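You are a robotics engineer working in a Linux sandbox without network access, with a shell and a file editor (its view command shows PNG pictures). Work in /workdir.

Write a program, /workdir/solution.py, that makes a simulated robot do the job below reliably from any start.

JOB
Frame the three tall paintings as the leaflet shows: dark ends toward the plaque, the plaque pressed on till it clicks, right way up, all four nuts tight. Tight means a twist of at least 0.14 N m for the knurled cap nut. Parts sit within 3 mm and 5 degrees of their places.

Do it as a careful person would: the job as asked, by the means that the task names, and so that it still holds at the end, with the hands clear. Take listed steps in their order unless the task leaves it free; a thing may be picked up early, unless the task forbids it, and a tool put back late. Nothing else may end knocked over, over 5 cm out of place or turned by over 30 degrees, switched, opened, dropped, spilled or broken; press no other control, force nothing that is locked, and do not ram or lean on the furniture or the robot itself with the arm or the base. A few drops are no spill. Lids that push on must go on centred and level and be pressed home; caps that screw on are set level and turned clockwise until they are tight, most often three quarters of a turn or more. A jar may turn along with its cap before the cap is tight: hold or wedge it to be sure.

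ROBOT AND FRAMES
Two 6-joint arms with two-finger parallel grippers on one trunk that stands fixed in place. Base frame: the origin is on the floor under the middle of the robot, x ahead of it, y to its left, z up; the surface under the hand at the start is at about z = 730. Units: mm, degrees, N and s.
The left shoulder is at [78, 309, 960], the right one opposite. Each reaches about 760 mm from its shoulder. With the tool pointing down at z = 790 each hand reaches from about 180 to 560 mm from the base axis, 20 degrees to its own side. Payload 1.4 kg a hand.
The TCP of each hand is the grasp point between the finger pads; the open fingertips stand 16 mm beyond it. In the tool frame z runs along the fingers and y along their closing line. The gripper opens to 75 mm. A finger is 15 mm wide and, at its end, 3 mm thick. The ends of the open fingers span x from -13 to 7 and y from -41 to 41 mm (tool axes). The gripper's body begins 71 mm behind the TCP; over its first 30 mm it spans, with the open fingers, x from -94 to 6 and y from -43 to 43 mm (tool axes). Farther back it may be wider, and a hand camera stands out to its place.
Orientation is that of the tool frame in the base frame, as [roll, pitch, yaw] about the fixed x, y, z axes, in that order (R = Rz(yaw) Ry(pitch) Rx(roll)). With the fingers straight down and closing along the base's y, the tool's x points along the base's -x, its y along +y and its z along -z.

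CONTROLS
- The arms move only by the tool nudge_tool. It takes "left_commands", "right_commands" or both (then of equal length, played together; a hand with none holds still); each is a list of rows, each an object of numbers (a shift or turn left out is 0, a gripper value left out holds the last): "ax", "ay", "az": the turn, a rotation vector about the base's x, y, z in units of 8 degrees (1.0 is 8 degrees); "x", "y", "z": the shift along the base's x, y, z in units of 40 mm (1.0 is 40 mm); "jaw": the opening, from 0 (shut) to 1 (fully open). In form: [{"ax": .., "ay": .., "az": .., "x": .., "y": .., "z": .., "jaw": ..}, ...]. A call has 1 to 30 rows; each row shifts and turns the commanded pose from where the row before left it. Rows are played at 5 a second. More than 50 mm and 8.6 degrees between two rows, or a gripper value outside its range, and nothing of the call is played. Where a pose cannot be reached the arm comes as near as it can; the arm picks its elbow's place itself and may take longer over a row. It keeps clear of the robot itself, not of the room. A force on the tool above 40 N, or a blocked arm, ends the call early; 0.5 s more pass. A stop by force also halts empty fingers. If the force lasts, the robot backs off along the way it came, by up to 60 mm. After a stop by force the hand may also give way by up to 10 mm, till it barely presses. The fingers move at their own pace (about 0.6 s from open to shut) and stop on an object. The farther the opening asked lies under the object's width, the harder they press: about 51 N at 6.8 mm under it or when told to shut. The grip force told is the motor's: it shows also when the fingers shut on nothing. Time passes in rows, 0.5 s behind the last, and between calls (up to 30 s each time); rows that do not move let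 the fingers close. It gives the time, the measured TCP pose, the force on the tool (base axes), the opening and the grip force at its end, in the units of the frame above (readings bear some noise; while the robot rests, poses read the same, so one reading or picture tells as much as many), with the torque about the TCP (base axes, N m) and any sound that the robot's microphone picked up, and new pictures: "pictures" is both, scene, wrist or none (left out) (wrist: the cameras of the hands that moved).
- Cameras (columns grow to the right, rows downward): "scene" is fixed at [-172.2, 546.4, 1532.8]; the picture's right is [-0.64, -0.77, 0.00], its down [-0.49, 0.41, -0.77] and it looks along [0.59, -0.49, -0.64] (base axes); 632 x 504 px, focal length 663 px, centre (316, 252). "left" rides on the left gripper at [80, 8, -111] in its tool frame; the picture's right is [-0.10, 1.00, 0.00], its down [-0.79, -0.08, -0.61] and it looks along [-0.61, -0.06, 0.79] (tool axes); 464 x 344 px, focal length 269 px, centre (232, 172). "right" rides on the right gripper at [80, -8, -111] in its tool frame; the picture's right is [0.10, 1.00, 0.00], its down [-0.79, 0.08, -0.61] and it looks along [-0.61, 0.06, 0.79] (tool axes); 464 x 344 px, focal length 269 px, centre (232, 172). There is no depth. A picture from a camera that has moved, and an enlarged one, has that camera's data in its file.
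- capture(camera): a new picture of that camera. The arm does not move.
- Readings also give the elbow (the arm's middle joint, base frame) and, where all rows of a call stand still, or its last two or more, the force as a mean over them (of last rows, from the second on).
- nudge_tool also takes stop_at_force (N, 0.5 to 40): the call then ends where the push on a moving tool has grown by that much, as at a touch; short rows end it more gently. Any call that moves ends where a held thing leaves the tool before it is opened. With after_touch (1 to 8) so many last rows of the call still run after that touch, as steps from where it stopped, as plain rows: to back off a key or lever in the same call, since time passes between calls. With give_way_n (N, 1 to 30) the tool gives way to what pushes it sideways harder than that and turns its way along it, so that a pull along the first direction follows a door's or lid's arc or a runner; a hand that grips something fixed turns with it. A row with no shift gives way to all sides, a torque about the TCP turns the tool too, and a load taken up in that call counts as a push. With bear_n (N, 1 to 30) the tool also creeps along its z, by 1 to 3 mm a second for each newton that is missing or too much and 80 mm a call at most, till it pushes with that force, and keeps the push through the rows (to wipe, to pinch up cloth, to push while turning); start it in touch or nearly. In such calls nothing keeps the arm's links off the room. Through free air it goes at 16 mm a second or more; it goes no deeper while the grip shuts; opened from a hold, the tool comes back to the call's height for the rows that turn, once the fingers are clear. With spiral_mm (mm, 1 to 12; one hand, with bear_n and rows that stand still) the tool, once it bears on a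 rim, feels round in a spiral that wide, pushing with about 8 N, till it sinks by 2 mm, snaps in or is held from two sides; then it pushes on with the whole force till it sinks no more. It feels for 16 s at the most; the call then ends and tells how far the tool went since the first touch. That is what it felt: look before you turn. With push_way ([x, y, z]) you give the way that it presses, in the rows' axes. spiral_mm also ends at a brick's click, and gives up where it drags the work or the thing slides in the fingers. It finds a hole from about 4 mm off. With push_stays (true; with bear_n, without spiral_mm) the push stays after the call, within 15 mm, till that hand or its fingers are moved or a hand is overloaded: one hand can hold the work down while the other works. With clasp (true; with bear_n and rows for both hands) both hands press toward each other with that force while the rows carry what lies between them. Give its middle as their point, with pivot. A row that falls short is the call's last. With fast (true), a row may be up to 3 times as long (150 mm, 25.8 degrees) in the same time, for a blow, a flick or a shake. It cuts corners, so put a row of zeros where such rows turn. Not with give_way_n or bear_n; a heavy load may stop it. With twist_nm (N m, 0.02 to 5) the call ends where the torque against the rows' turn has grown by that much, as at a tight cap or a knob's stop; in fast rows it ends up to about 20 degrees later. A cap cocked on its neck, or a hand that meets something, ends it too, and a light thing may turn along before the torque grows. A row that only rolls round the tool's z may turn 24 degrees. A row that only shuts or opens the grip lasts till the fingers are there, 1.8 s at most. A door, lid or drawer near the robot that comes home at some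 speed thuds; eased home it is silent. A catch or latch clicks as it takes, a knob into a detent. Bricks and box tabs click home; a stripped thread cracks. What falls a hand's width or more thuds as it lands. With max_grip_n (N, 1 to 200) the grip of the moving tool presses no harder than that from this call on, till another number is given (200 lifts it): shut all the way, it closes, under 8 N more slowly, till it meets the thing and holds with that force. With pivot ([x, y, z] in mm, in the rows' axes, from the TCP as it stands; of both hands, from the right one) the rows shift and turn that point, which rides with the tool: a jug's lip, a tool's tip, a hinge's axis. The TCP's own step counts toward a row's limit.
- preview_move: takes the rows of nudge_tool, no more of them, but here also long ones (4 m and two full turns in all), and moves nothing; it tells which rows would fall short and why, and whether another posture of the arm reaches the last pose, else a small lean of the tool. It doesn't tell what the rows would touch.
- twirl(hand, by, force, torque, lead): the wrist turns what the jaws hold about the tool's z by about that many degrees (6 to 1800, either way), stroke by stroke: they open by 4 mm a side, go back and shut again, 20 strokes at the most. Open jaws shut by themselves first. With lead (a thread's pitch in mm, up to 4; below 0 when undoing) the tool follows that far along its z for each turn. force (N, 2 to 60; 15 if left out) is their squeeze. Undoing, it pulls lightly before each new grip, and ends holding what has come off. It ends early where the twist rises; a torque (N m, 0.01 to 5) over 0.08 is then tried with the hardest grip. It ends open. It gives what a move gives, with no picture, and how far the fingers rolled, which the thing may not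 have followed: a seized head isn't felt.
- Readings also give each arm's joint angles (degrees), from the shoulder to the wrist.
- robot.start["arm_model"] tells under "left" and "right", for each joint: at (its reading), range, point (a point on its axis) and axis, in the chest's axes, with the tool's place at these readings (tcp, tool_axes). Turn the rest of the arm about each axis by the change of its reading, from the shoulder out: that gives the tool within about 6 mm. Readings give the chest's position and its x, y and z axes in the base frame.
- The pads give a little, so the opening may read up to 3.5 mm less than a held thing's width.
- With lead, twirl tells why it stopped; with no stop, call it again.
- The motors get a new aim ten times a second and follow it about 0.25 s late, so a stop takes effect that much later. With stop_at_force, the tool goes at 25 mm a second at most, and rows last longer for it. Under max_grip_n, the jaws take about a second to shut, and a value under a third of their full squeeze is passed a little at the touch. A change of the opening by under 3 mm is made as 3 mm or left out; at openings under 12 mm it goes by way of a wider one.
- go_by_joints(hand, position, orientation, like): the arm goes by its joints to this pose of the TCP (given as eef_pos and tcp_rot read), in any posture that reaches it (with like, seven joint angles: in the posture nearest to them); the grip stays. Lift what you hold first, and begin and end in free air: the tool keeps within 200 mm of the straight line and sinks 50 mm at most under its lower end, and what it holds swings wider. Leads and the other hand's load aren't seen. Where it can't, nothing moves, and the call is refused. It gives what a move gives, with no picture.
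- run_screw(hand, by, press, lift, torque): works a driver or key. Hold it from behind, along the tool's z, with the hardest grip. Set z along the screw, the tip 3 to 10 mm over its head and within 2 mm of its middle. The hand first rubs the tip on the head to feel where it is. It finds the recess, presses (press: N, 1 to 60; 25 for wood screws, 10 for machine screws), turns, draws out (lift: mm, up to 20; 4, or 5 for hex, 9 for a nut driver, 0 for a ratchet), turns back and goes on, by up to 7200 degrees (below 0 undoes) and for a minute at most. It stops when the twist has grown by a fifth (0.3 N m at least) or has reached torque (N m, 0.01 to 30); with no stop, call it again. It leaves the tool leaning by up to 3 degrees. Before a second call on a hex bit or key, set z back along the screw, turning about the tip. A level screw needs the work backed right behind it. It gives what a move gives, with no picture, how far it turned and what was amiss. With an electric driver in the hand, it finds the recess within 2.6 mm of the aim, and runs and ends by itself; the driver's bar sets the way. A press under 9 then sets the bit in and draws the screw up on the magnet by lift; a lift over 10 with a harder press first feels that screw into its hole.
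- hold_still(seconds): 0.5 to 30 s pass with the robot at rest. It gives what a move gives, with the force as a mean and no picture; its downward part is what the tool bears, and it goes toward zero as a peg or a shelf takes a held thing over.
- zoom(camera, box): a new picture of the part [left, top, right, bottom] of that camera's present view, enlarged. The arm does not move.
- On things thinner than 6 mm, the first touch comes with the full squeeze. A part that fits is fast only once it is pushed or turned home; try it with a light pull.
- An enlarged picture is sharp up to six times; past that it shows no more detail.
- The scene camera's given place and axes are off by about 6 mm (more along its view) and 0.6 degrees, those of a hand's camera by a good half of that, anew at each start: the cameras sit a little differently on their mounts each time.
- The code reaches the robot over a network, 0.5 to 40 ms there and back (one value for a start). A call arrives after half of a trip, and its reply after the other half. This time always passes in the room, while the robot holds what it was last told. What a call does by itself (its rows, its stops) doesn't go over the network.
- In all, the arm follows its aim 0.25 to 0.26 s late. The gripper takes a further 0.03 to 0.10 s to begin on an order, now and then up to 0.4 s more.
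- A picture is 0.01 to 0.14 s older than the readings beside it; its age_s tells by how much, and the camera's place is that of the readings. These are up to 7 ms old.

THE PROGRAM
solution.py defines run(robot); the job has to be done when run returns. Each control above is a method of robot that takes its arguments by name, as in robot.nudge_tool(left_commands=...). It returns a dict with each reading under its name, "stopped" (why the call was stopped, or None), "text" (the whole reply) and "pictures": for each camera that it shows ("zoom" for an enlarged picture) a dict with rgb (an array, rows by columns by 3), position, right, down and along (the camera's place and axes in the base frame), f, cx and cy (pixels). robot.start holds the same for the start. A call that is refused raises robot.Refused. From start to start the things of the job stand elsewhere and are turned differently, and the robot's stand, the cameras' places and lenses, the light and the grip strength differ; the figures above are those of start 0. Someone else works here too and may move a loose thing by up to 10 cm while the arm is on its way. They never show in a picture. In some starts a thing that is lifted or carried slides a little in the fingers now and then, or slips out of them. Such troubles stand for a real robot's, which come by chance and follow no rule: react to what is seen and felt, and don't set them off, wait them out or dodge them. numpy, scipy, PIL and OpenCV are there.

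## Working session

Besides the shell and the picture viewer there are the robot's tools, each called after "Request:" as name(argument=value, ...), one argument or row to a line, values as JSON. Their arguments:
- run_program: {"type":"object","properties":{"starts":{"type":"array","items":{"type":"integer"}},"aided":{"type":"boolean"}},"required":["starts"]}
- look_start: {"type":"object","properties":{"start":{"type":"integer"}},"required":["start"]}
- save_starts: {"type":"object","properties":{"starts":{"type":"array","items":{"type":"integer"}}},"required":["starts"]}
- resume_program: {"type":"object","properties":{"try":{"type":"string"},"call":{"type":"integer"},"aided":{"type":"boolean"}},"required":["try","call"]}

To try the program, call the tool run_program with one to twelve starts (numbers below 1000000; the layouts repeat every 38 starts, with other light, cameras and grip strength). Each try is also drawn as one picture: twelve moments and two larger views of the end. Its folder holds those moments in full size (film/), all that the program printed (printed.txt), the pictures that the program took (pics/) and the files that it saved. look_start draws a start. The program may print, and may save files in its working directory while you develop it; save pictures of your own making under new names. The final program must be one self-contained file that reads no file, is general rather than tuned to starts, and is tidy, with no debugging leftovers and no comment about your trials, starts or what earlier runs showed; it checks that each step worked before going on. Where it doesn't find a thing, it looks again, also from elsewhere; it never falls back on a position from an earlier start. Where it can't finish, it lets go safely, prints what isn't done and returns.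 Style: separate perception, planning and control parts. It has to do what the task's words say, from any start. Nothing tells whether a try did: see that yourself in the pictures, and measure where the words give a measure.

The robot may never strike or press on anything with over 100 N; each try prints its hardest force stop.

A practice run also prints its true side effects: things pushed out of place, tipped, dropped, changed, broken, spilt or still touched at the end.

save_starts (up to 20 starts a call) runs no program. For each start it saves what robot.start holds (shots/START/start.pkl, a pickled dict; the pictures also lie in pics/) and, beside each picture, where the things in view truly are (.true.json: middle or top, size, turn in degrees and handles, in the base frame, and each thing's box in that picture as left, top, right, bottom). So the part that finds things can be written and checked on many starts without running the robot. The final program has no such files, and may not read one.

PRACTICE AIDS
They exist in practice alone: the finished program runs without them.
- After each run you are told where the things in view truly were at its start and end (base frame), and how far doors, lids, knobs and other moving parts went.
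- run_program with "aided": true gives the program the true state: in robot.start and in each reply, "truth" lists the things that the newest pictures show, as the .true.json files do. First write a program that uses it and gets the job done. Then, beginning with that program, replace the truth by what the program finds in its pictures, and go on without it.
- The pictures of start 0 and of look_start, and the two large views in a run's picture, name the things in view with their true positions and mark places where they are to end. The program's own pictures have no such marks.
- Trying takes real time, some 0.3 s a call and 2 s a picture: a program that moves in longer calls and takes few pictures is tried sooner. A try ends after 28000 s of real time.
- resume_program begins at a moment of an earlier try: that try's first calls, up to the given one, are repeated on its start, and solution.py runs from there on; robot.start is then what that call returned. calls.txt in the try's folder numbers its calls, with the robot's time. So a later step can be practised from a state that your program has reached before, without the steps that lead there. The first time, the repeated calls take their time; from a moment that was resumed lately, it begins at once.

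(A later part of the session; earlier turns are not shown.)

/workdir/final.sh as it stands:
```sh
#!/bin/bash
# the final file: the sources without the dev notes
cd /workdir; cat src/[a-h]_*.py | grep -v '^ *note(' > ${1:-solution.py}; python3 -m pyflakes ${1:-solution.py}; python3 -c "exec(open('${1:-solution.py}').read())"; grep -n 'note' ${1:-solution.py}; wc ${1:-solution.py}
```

```bash
cd /workdir && cat src/h_job.py | sed -n 340,680p; cat src/dev_main.py src/exp20.py
```

```text
        world, arms, thing = self.world, self.arms, self.held
        entry, half = slot.entry - place[2, 3], thing.shape.size[0] / 2 - 9
        tolerances = (0.6, 0.6, 2.2, 1.5, min(1.5, 70 / (half + 1)), min(5, 32 / (half + 1)))
        slant = arms.slant(world.board.T @ raised(place, entry))
        (low, high), astray = end_heights(world, thing, place), np.hypot(*offset(world, thing, place)[:2]) > 7
        if astray and low < entry + 6:
            arms.glide(raised(arms.tool.T, entry + 14 - low))
        if astray or abs(high - entry - 3) > 9:
            arms.glide(raised(world.board.T @ place, entry + 11) @ inv(thing.local))
            self.check_hold()
        for looks in range(4):
            goal = shifted(world.board.T @ place @ aim, (*4 * slant, entry + 4))
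            T = goal @ inv(thing.local)
            measure = gauge(T, goal, tolerances, slant)
            if looks and arms.miss(T, measure) < 1.3:
                break
            arms.servo(T, measure, 4)
            self.check_hold()
        arms.press(offset(world, thing, place)[2] - entry + beyond, 2, thing.T)
        self.feel_pivot()

    def gauge_nut(self, slot, place, across):
        """Rests the held nut's rim on the tip of its stud. That tells its distance, which the camera judges poorly."""
        world, nut = self.world, self.held
        self.land(slot, place, pose(5 * across), beyond=4)
        miss = slot.entry - place[2, 3] - offset(world, nut, place)[2]
        ray = np.r_[unit(nut.local[:3, 3] - world.cameras[self.arms.hand].local[:3, 3]), 0, 0, 0]
        if abs(miss) < 3.5:
            world.loosen(nut, 4 * np.outer(ray, ray))
            world.constrain(nut, np.eye(6)[2] * miss, (999, 999, 0.2, 999, 999, 999))
        note('gauged', miss, offset(world, nut, place))

    def went_on(self, slot, place):
        """Whether the part that has landed has sunk onto its pegs, pins or studs, if need be after a shake."""
        def sunk():
            return slot.entry - place[2, 3] - end_heights(self.world, self.held, place)[1] > (1.8 if slot.kind == 'nut' else 2.5)

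        if not sunk():
            self.arms.press(1, 3, self.held.T, shake=True)
            self.feel_pivot()
        return sunk()

    def feel_pivot(self):
        """Looks at the held part after a push, which may have tipped it in the fingers."""
        self.world.loosen(self.held, self.held.doubt((0.2, 0, 0.2, 0, 1, 0), PAD))
        self.check_hold()

    def lower(self, place):
        """Follows pegs or studs down. Returns whether both ends of the part came along."""
        world, arms, thing = self.world, self.arms, self.held
        while (height := offset(world, thing, place)[2]) > 3.5:
            arms.glide(raised(world.board.T @ place, max(height - 13, 0)) @ inv(thing.local), pace=5)
            if offset(world, thing, place)[2] > max(height - 9, 2.5):
                arms.press(2, 3, thing.T, shake=True)
            self.feel_pivot()
            if end_heights(world, thing, place)[1] > max(height - 2.5, 4):
                return False
        return True

    def press_home(self):
        """Presses the plaque ever harder until it clicks. Returns whether it did."""
        snaps = self.arms.snaps
        for force in (10, 15, 19, 23, 27, 32):
            with contextlib.suppress(Setback):
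                self.arms.press(0.5, force, self.held.T)
            self.caught = self.clicked = self.arms.snaps > snaps
            if self.clicked:
                break
        return self.clicked

    def stroke(self, nut, turn, limit=None, drag=np.zeros(3)):
        """Turns the gripped nut clockwise; given a limit, in short steps until that twist is held. Returns the twists."""
        arms, T, centre = self.arms, self.arms.tool.T, nut.T[:3, 3]
        step, rate, twists = turn / (turn // 15 if limit else 1), drag / turn - EZ * PITCH / 360, []
        with contextlib.suppress(Setback):
            for done in np.arange(0, turn - 1, step):
                arms.swivel(shifted(swung(T, centre, -done), done * rate), centre + done * rate, -step, step * rate)
                twists.append(arms.twist)
                if limit and np.sum(np.array(twists) > limit) == 3:
                    break
        return np.array(twists)

    def tighten(self, nut):
        """Screws a nut down, stroke by stroke, until it resists. The grip slips well before the thread could strip."""
        world, arms, plan = self.world, self.arms, plan_stroke(self.world, nut)
        if plan is None:
            raise Setback("a nut can't be reached for turning")
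        grasp, turn = plan
        note('strokes', grasp.hand, turn, round(np.degrees(np.arcsin(grasp.local[2, 0]))))

        def above(height):
            return raised(flat_pose(*nut.T[:3, 3], yaw) @ grasp.local, height)

        yaw, home, recent = yaw_of(levelled(nut)), None, int(np.ceil(900 / turn))
        heights, idle, resisted = [], [0.1], 0
        arms.use(grasp.hand)
        arms.travel(above(25), opening=grasp.opening)
        while len(heights) < 6 * recent:
            heights.append(self.lookout.nut_height(nut))
            stalled = len(heights) > recent and heights[-1 - recent] - heights[-1] < 0.6
            low = heights[-1] < max(2.5, heights[0] - 3) + 1.3 * stalled
            if stalled and not low:
                raise Setback("a nut doesn't run down its stud")
            # A stroke that is off centre drags the light frame along; the next one drags it back.
            home = nut.middle if home is None else home
            drag = np.clip(0.7 * (home - nut.middle), -3.5, 3.5) * (1, 1, 0)
            arms.servo(above(np.clip(1.5 - heights[-1], -1.5, 0.7)), pad_gauge(above(0), (1.5, 2, 1.5), tilt=1.8))
            self.pinch(nut, grasp, TURNING_GRIP * (1.4 if stalled else 1))
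            limit = min(np.median(idle), 0.12) + TIGHT_TWIST if low else None
            twists = self.stroke(nut, turn, limit, drag)
            note('stroke', heights[-1], twists, arms.opening, yaw_of(world.board.T), drag[:2])
            arms.grip(grasp.opening)
            if low:
                resisted += np.sum(twists > limit)
            else:
                idle += list(twists)
            if resisted >= 3 or low and np.sum(twists > limit) >= 2:
                world.loosen(world.board, world.board.slack() * 0.2)
                arms.withdraw(30)
                self.lookout.nut_height(nut)
                return
            turned = wrap(yaw_of(above(0)) - yaw_of(arms.tool.T) - 120) + 120
            arms.steer(raised(arms.tool.T, 7), pad_gauge(arms.tool.T, (2, 2, 3)))
            arms.swivel(swung(above(7), nut.middle, -turned), nut.middle, turned)
            arms.sync(arms.command)
        raise Setback("a nut doesn't get tight")

    def drive_home(self, place):
        """Takes a part that has gone on the rest of its way, or a nut onto its thread. Returns whether that worked."""
        arms, thing = self.arms, self.held
        if thing.kind == 'nut':
            turn = free_turn(Scene(self.world, thing), arms.hand, arms.tool.T, thing.middle, arms.opening + 2)
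            self.caught = True
            self.stroke(thing, max(turn, 20))
            return True
        if not self.lower(place):
            return False
        if thing.kind == 'plaque':
            return self.press_home()
        arms.press(1, 2, thing.T)
        return True

    def fit(self, slot, goal):
        """Puts the held part into its slot and lets go."""
        world, arms, thing = self.world, self.arms, self.held
        place = nearest_place(world, slot, goal)
        self.carry(world.board.T @ place)
        if not self.lookout.track(world.board):
            raise Setback('the board is no longer where it was')
        self.check_hold()
        across = unit((inv(world.board.T @ place) @ arms.tool.T)[:3, 1] * (1, 1, 0))
        drift = np.zeros(3)
        for attempt, (ahead, aside, swing) in enumerate(AIMS):
            if not Scene(world, thing).allows(arms.hand, world.board.T @ place @ inv(thing.local), self.grasp.width):
                raise Setback(f'the {thing.kind} has slid too far in the fingers')
            if slot.kind == 'nut' and attempt % 4 == 0:
                self.gauge_nut(slot, place, across)
            aim = ahead * np.cross(across, EZ) + aside * across
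            self.land(slot, place, flat_pose(*aim - drift, np.degrees(swing / max(thing.shape.size[0] / 2, 30))))
            drift = np.clip(drift + 0.5 * (offset(world, thing, place)[:3] - aim) * (1, 1, 0), -1.5, 1.5)
            if self.went_on(slot, place) and self.drive_home(place):
                break
            note('RETRY')
        else:
            raise Setback(f"the {thing.kind} won't go on")
        self.release()
        if slot.kind == 'nut':
            world.put(thing, world.board, raised(slot.local, THREAD_LENGTH), (0.3, 0.3, 0.7, 0.5, 0.5, 0.1))
        else:
            world.put(thing, world.board, place, (0.8, 0.8, 0.7, 0.5, 0.4, 0.5))


# ======================================================================
# The job
# ======================================================================


class Job:
    def __init__(self, robot):
        self.world = World()
        self.arms = Arms(robot, self.world)
        self.lookout = Lookout(self.world, self.arms)
        self.fitter = Fitter(self.world, self.arms, self.lookout)
        self.mishaps = Setback, robot.Refused, ValueError, IndexError
        self.filled = 0

    def persist(self, step, *arguments, tries=10):
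        """Repeats a step, which returns whether it is through, and recovers from setbacks. Returns whether it got through."""
        unsure = False
        for _ in range(tries):
            try:
                if unsure:
                    self.fitter.let_go()
                    self.lookout.keep_board()
                    unsure = False
                if step(*arguments):
                    return True
            except self.mishaps as setback:
                unsure = True
                note('SETBACK', setback)
                print('Trying again:', setback)
        return False

    def seek(self, thing):
        """Forgets how a loose part lay, and searches for it."""
        self.world.things.remove(thing)
        self.lookout.search(thing.kind, thing.middle)

    def confirmed(self, thing):
        """Whether a loose part lies where it is known to be; if not, it is searched for."""
        there = self.lookout.examine(thing)
        if not there:
            self.seek(thing)
        return there

    def move(self, thing, leg):
        """Sets a loose part down elsewhere."""
        self.fitter.pick(thing, leg.grasp)
        thing.relayed = upright(thing)
        if leg.taker:
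            self.fitter.hand_over(leg.goal, leg.taker)
            self.fitter.put_aside()
        else:
            self.fitter.set_down(leg.goal)
        thing.tried.clear()
        self.lookout.watch(thing)

    def clear_away(self, thing, way):
        """Moves a loose part out of the way, a list of bodies."""
        if self.confirmed(thing):
            leg = plan_rest(self.world, thing, Scene(self.world, thing).picks(), as_it_lies(thing), keep_out=way)
            if leg is None:
                raise Setback(f"the {thing.kind} can't be taken out of the way")
            note('=====', thing.kind, leg.grasp.hand, False, leg.cost, leg.goal[:3, 3], tilt_of(leg.goal))
            self.move(thing, leg)

    def bring_board_near(self):
        """One step towards a board within easy reach: a part out of its way, or the slide itself."""
        world = self.world
        goal = working_pose(world)
        step = step_between(world.board.T, goal)
        note('board', world.board.T[:3, 3], yaw_of(world.board.T), step)
        if np.linalg.norm(step[:2]) < 18 and abs(step[5]) < 9:
            return True
        way = board_hull(world.board.T, goal)
        for thing in world.loose_parts():
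            if Scene.gap([(shape, inv(T)) for shape, T in way], apply(thing.T, thing.shape.points) * (1, 1, 0) + EZ * (TABLE_Z + 5)) < 5:
                self.clear_away(thing, way)
                return False
        leg = plan_slide(world, goal)
        if leg is None:
            raise Setback("the board's pegs are out of reach")
        self.fitter.slide_board(leg)
        self.lookout.watch(world.board)
        return False

    def bring(self, slot):
        """One leg of a part's way into the slot. Returns the part once it sits there."""
        world, goal = self.world, self.world.board.T @ slot.local
        parts = [thing for thing in world.things if thing.kind == slot.kind and not thing.fitted]
        if not parts:
            self.lookout.search(slot.kind)
            return None
        for thing in sorted(parts, key=lambda thing: turn_of(thing, goal)):
            if thing.parent is None and not self.confirmed(thing):
                return None
            if sits_in(world, thing, slot) and (slot.kind != 'plaque' or self.fitter.clicked):
                local = inv(world.board.T) @ thing.T
                world.put(thing, world.board, raised(slot.local, local[2, 3] - NUT_SEAT) if slot.kind == 'nut' else local, (0.5,) * 6)
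                return thing
            leg, final = plan_leg(world, thing, slot)
            if leg:
                break
        else:
            neighbour = crowding(world, thing)
            if neighbour is None:
                raise Setback(f'no {slot.kind} can be taken')
            self.clear_away(neighbour, [(block_shape(thing.shape.size + (30, 30, 0), 1000), thing.T)])
            return None
        note('=====', slot.kind, leg.grasp.hand, final, leg.cost, leg.grasp.opening, round(np.degrees(np.arcsin(leg.grasp.local[2, 0]))), leg.goal[:3, 3], tilt_of(leg.goal))
        if not final:
            self.move(thing, leg)
            return None
        self.fitter.pick(thing, leg.grasp)
        self.fitter.fit(slot, leg.goal)
        if slot.kind == 'nut' or self.lookout.seated(thing, slot) or slot.kind == 'plaque':
            return thing
        world.put(thing, None, thing.T, found_spread(thing.kind))
        raise Setback(f"the {slot.kind} doesn't sit right")

    def fill(self, slot):
        """One step towards a slot that is filled for good. Returns whether it is."""
        world, thing = self.world, self.bring(slot)
        if thing is None:
            return False
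        if slot.kind == 'nut':
            self.fitter.tighten(thing)
        if slot.kind.endswith('painting'):
            cleats = [other for other in world.things if other.kind == 'cleat']
            world.things.remove(min(cleats, key=lambda cleat: np.linalg.norm(cleat.middle - thing.middle)))
        thing.fitted = True
        self.filled += 1
        return True

    def work(self):
        """Does the leaflet's steps in their order, as far as they succeed."""
        self.arms.park_both()
        if not self.persist(self.lookout.take_stock, tries=2):
            return
        self.persist(self.bring_board_near)
        for slot in SLOTS:
            if not self.persist(self.fill, slot, tries=12):
                return

    def inspect(self):
        """Returns what isn't done, or doesn't look so."""
        faults = [f"a {slot.kind} isn't fitted" for slot in SLOTS[self.filled:]]
        if self.filled:
            with contextlib.suppress(*self.mishaps):
                faults += [f"a {part.kind} isn't seen in its place" for part in self.lookout.doubtful()]
        return faults

    def retire(self):
        """Puts down whatever is still held and takes the hands clear."""
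        for step in (self.fitter.let_go, self.fitter.let_go, self.arms.park):
            with contextlib.suppress(*self.mishaps):
                step()


def run(robot):
    job = Job(robot)
    job.work()
    job.retire()
    faults = job.inspect()
    job.retire()
    print('Not done: ' + '; '.join(faults) if faults else 'The triptych is framed.')
import os, time, pickle, traceback
np.set_printoptions(precision=2,suppress=True,linewidth=200)
REC=None; CAP=4300
def note(*a):
    with open('notes.txt','a') as f: print(f'[{REC.n}]',*[round(float(x),2) if isinstance(x,(float,np.floating)) else x for x in a],file=f)
KNOWN=('left_','right_','chest','time','truth')
class Rec:
    def __init__(self, robot, n=0):
        self.robot=robot; self.start=robot.start; self.Refused=robot.Refused; self.n=n; self.log={n:('start',{},self.slim(robot.start))}
    def slim(self,r):
        out={k:v for k,v in r.items() if k not in('pictures','arm_model')}
        out['pictures']={c:{**{k:v for k,v in p.items() if k!='rgb'},'png':cv2.imencode('.jpg',p['rgb'],[1,95,cv2.IMWRITE_JPEG_SAMPLING_FACTOR,cv2.IMWRITE_JPEG_SAMPLING_FACTOR_444])[1].tobytes()} for c,p in (r.get('pictures') or {}).items()}
        return out
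    def __getattr__(self,name):
        if name.startswith('__'): raise AttributeError(name)
        f=getattr(self.robot,name)
        def call(**kw):
            try: r=f(**kw)
            except self.Refused as e: note('!! REFUSED',name,e); raise
            if r.get('time',0)>CAP: raise SystemExit('time cap')
            self.n+=1; self.log[self.n]=(name,kw,self.slim(r))
            m=[l for l in r['text'].split('\n') if l and not l.startswith(KNOWN) and 'allow a turn' not in l and '.png' not in l and l!='taken']
            if name!='zoom' and (r.get('stopped') or m): note('!!',name,r.get('stopped'),m)
            return r
        return call
    def save(self): pickle.dump(self.log,open('log.pkl','wb'))
OWN=('left_','right_','chest','time','truth')
class Rec:
    def __init__(self, robot, n=0):
        self.robot=robot; self.start=robot.start; self.Refused=robot.Refused; self.n=n; self.log={n:('start',{},self.slim(robot.start))}
    def slim(self,r):
        out={k:v for k,v in r.items() if k not in('pictures','arm_model')}
        out['pictures']={c:{**{k:v for k,v in p.items() if k!='rgb'},'png':cv2.imencode('.jpg',p['rgb'],[1,95,cv2.IMWRITE_JPEG_SAMPLING_FACTOR,cv2.IMWRITE_JPEG_SAMPLING_FACTOR_444])[1].tobytes()} for c,p in (r.get('pictures') or {}).items()}
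        return out
    def __getattr__(self,name):
        if name.startswith('__'): raise AttributeError(name)
        f=getattr(self.robot,name)
        def call(**kw):
            try: r=f(**kw)
            except self.Refused as e: note('!! REFUSED',name,e); raise
            if r.get('time',0)>CAP: raise SystemExit('time cap')
            self.n+=1; self.log[self.n]=(name,kw,self.slim(r))
            m=[l for l in r['text'].split('\n') if l and not l.startswith(KNOWN) and 'allow a turn' not in l and '.png' not in l and l!='taken']
            if name!='zoom' and (r.get('stopped') or m): note('!!',name,r.get('stopped'),m)
            return r
        return call
    def save(self): pickle.dump(self.log,open('log.pkl','wb'))
import io
class Pk(pickle.Pickler):
    def persistent_id(self,o):
        if isinstance(o,Rec): return 'REC'
        if isinstance(o,type) and globals().get(o.__name__) is o and o.__name__ in OWN: return o.__name__
    def reducer_override(self,o):
        if type(o).__name__ in OWN and not isinstance(o,(tuple,type)): return make,(type(o).__name__,),vars(o)
        if o is make: return str,('MAKE',)
        return NotImplemented
OWN=('Job','Lookout','Fitter','Arms','World','Frame','Thing','Tool','Shape','View')
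def checkpoint(job,tag):
    import sys,types
    m=sys.modules.setdefault('devmod',types.ModuleType('devmod'))
    for k in OWN+('Slot','Grasp','Leg'): globals()[k].__module__='devmod'; setattr(m,k,globals()[k])
    robot,job.arms.robot=job.arms.robot,None; reply,job.arms.reply=job.arms.reply,None
    mis,job.mishaps=job.mishaps,None
    pickle.dump(job,open(f'ck_{REC.n}.pkl','wb')); job.mishaps=mis; job.arms.robot=robot; job.arms.reply=reply; note('CHECKPOINT',tag,'t',reply['time'],'cpu',time.process_time())
def restore(path):
    import sys,types
    m=sys.modules.setdefault('devmod',types.ModuleType('devmod'))
    for k in OWN+('Slot','Grasp','Leg'): globals()[k].__module__='devmod'; setattr(m,k,globals()[k])
    job=pickle.load(open(path,'rb')); job.arms.robot=REC
    for t in job.world.things:
        for k,v in (('tried',[]),('relayed',False),('sought',False),('fitted',t in getattr(job,'fitted',[]))): vars(t).setdefault(k,v)
    vars(job.world).setdefault('table',IN_REACH)
    vars(job.world).setdefault('bare',np.zeros(MAP_X.shape,bool)); vars(job).setdefault('filled',len(getattr(job,'fitted',[])))
    job.mishaps=(Setback,REC.Refused,ValueError,IndexError) if REC else (Setback,)
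    return job
OVER={}
_absorb=World.absorb
def absorb(self,views,things,**o):
    r=_absorb(self,views,things,**o)
    if len(views)==1 and REC:
        v=views[0]; OVER[REC.n]=[visible_edges(v,t.shape,t.T,self.bodies(t))[0] for t in things] if self.aim2(v) else None
    return r
def aim2(self,v):
    v.T=self.tools[v.hand].true_pose(v.joints,v.lag)@self.cameras[v.hand].local; return True
World.absorb=absorb; World.aim2=aim2
_save=Rec.save
def save(self): _save(self); pickle.dump(OVER,open('over.pkl','wb'))
Rec.save=save

import sys
_watch,_hold,_fit=Lookout.watch,Fitter.check_hold,Fitter.fit
LAST=[None,None]
def watch(self,*a,**k): LAST[0]=r=_watch(self,*a,**k); return r
def check_hold(self):
    f=sys._getframe(1); tag=f.f_code.co_name
    if tag=='feel_pivot': tag={'land':'landed','went_on':'shaken','lower':'sink'}[f.f_back.f_code.co_name]
    tag={'land':'align','pick':'lifted','fit':'over'}.get(tag,tag); thing=self.held
    try: _hold(self)
    finally: note(tag,LAST[0],offset(self.world,thing,LAST[1]) if tag not in('lifted','hand_over') else '',step_between(inv(self.grasp.local),thing.local)[[0,2,4,5]])
def fit(self,slot,goal): LAST[1]=nearest_place(self.world,slot,goal); return _fit(self,slot,goal)
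Lookout.watch,Fitter.check_hold,Fitter.fit=watch,check_hold,fit
_fill=Job.fill
def fill(self,slot):
    try: done=_fill(self,slot)
    except (ValueError,IndexError): note(traceback.format_exc()); raise
    if done: checkpoint(self,'tight' if slot.kind=='nut' else slot.kind); REC.save()
    return done
Job.fill=fill
_near=Job.bring_board_near
def near(self):
    if not getattr(self,'stocked',0): self.stocked=1; note('stock',True,len(self.world.things)); checkpoint(self,'stock')
    done=_near(self)
    if done: checkpoint(self,'slid')
    return done
Job.bring_board_near=near
def run(robot):
    global REC,JOB,CAP
    try:
        if robot.start['time']>100:
            REC=Rec(robot,1911); JOB=job=restore('/workdir/runs/035_start101/ck_1911.pkl'); CAP=robot.start['time']+1300
            job.arms.command=job.arms.tool.joints; job.arms.read(robot.start); job.arms.sync(job.arms.tool.joints); job.retire()
            job.persist(job.fill,SLOTS[job.filled],tries=12)
        else:
            REC=Rec(robot); JOB=job=Job(REC); job.work()
        job.retire(); wrong=job.inspect(); job.retire()
        note('ALL DONE' if not wrong else 'GAVE UP',wrong)
    except BaseException: note(traceback.format_exc())
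    REC.save()
```

```bash
cd /workdir && cat > /tmp/head.txt <<'E'
"""Frames a triptych with two arms: cleats, paintings, plaque, rails and cap nuts, in the leaflet's order.

Perception  The wrist cameras survey the table. Parts are found by colour and size, and followed by fitting their
            edges in a Kalman filter, which also learns the arms' joint errors and the cameras' places.
Planning    Grasps, resting places and paths are chosen by reach and clearance. A part that lies badly is set down
            again or handed over first.
Control     The hands are steered by what the cameras see. Each step is checked by sight, feel or sound, and is
            repeated after a setback.
"""
E
cat /tmp/head.txt src/a_geom.py > /tmp/a.py && cp /tmp/a.py src/a_geom.py && ./final.sh 2>/dev/null; python3 unused.py solution.py; head -24 solution.py; cp -r src src_038; grep -n 'open(\|import os\|pickle\|truth' solution.py
```

```text
  2468  15243 122249 solution.py
unused local absorb tally 774
unused local absorb tally 776
"""Frames a triptych with two arms: cleats, paintings, plaque, rails and cap nuts, in the leaflet's order.

Perception  The wrist cameras survey the table. Parts are found by colour and size, and followed by fitting their
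            edges in a Kalman filter, which also learns the arms' joint errors and the cameras' places.
Planning    Grasps, resting places and paths are chosen by reach and clearance. A part that lies badly is set down
            again or handed over first.
Control     The hands are steered by what the cameras see. Each step is checked by sight, feel or sound, and is
            repeated after a setback.
"""
import contextlib
import copy
import functools
import itertools
from collections import Counter
from typing import NamedTuple

import cv2
import numpy as np
from scipy.linalg import block_diag
from scipy.spatial.distance import cdist
from scipy.spatial.transform import Rotation

# ======================================================================
# Geometry helpers. Poses are 4x4 matrices; lengths in mm, angles in degrees.
```

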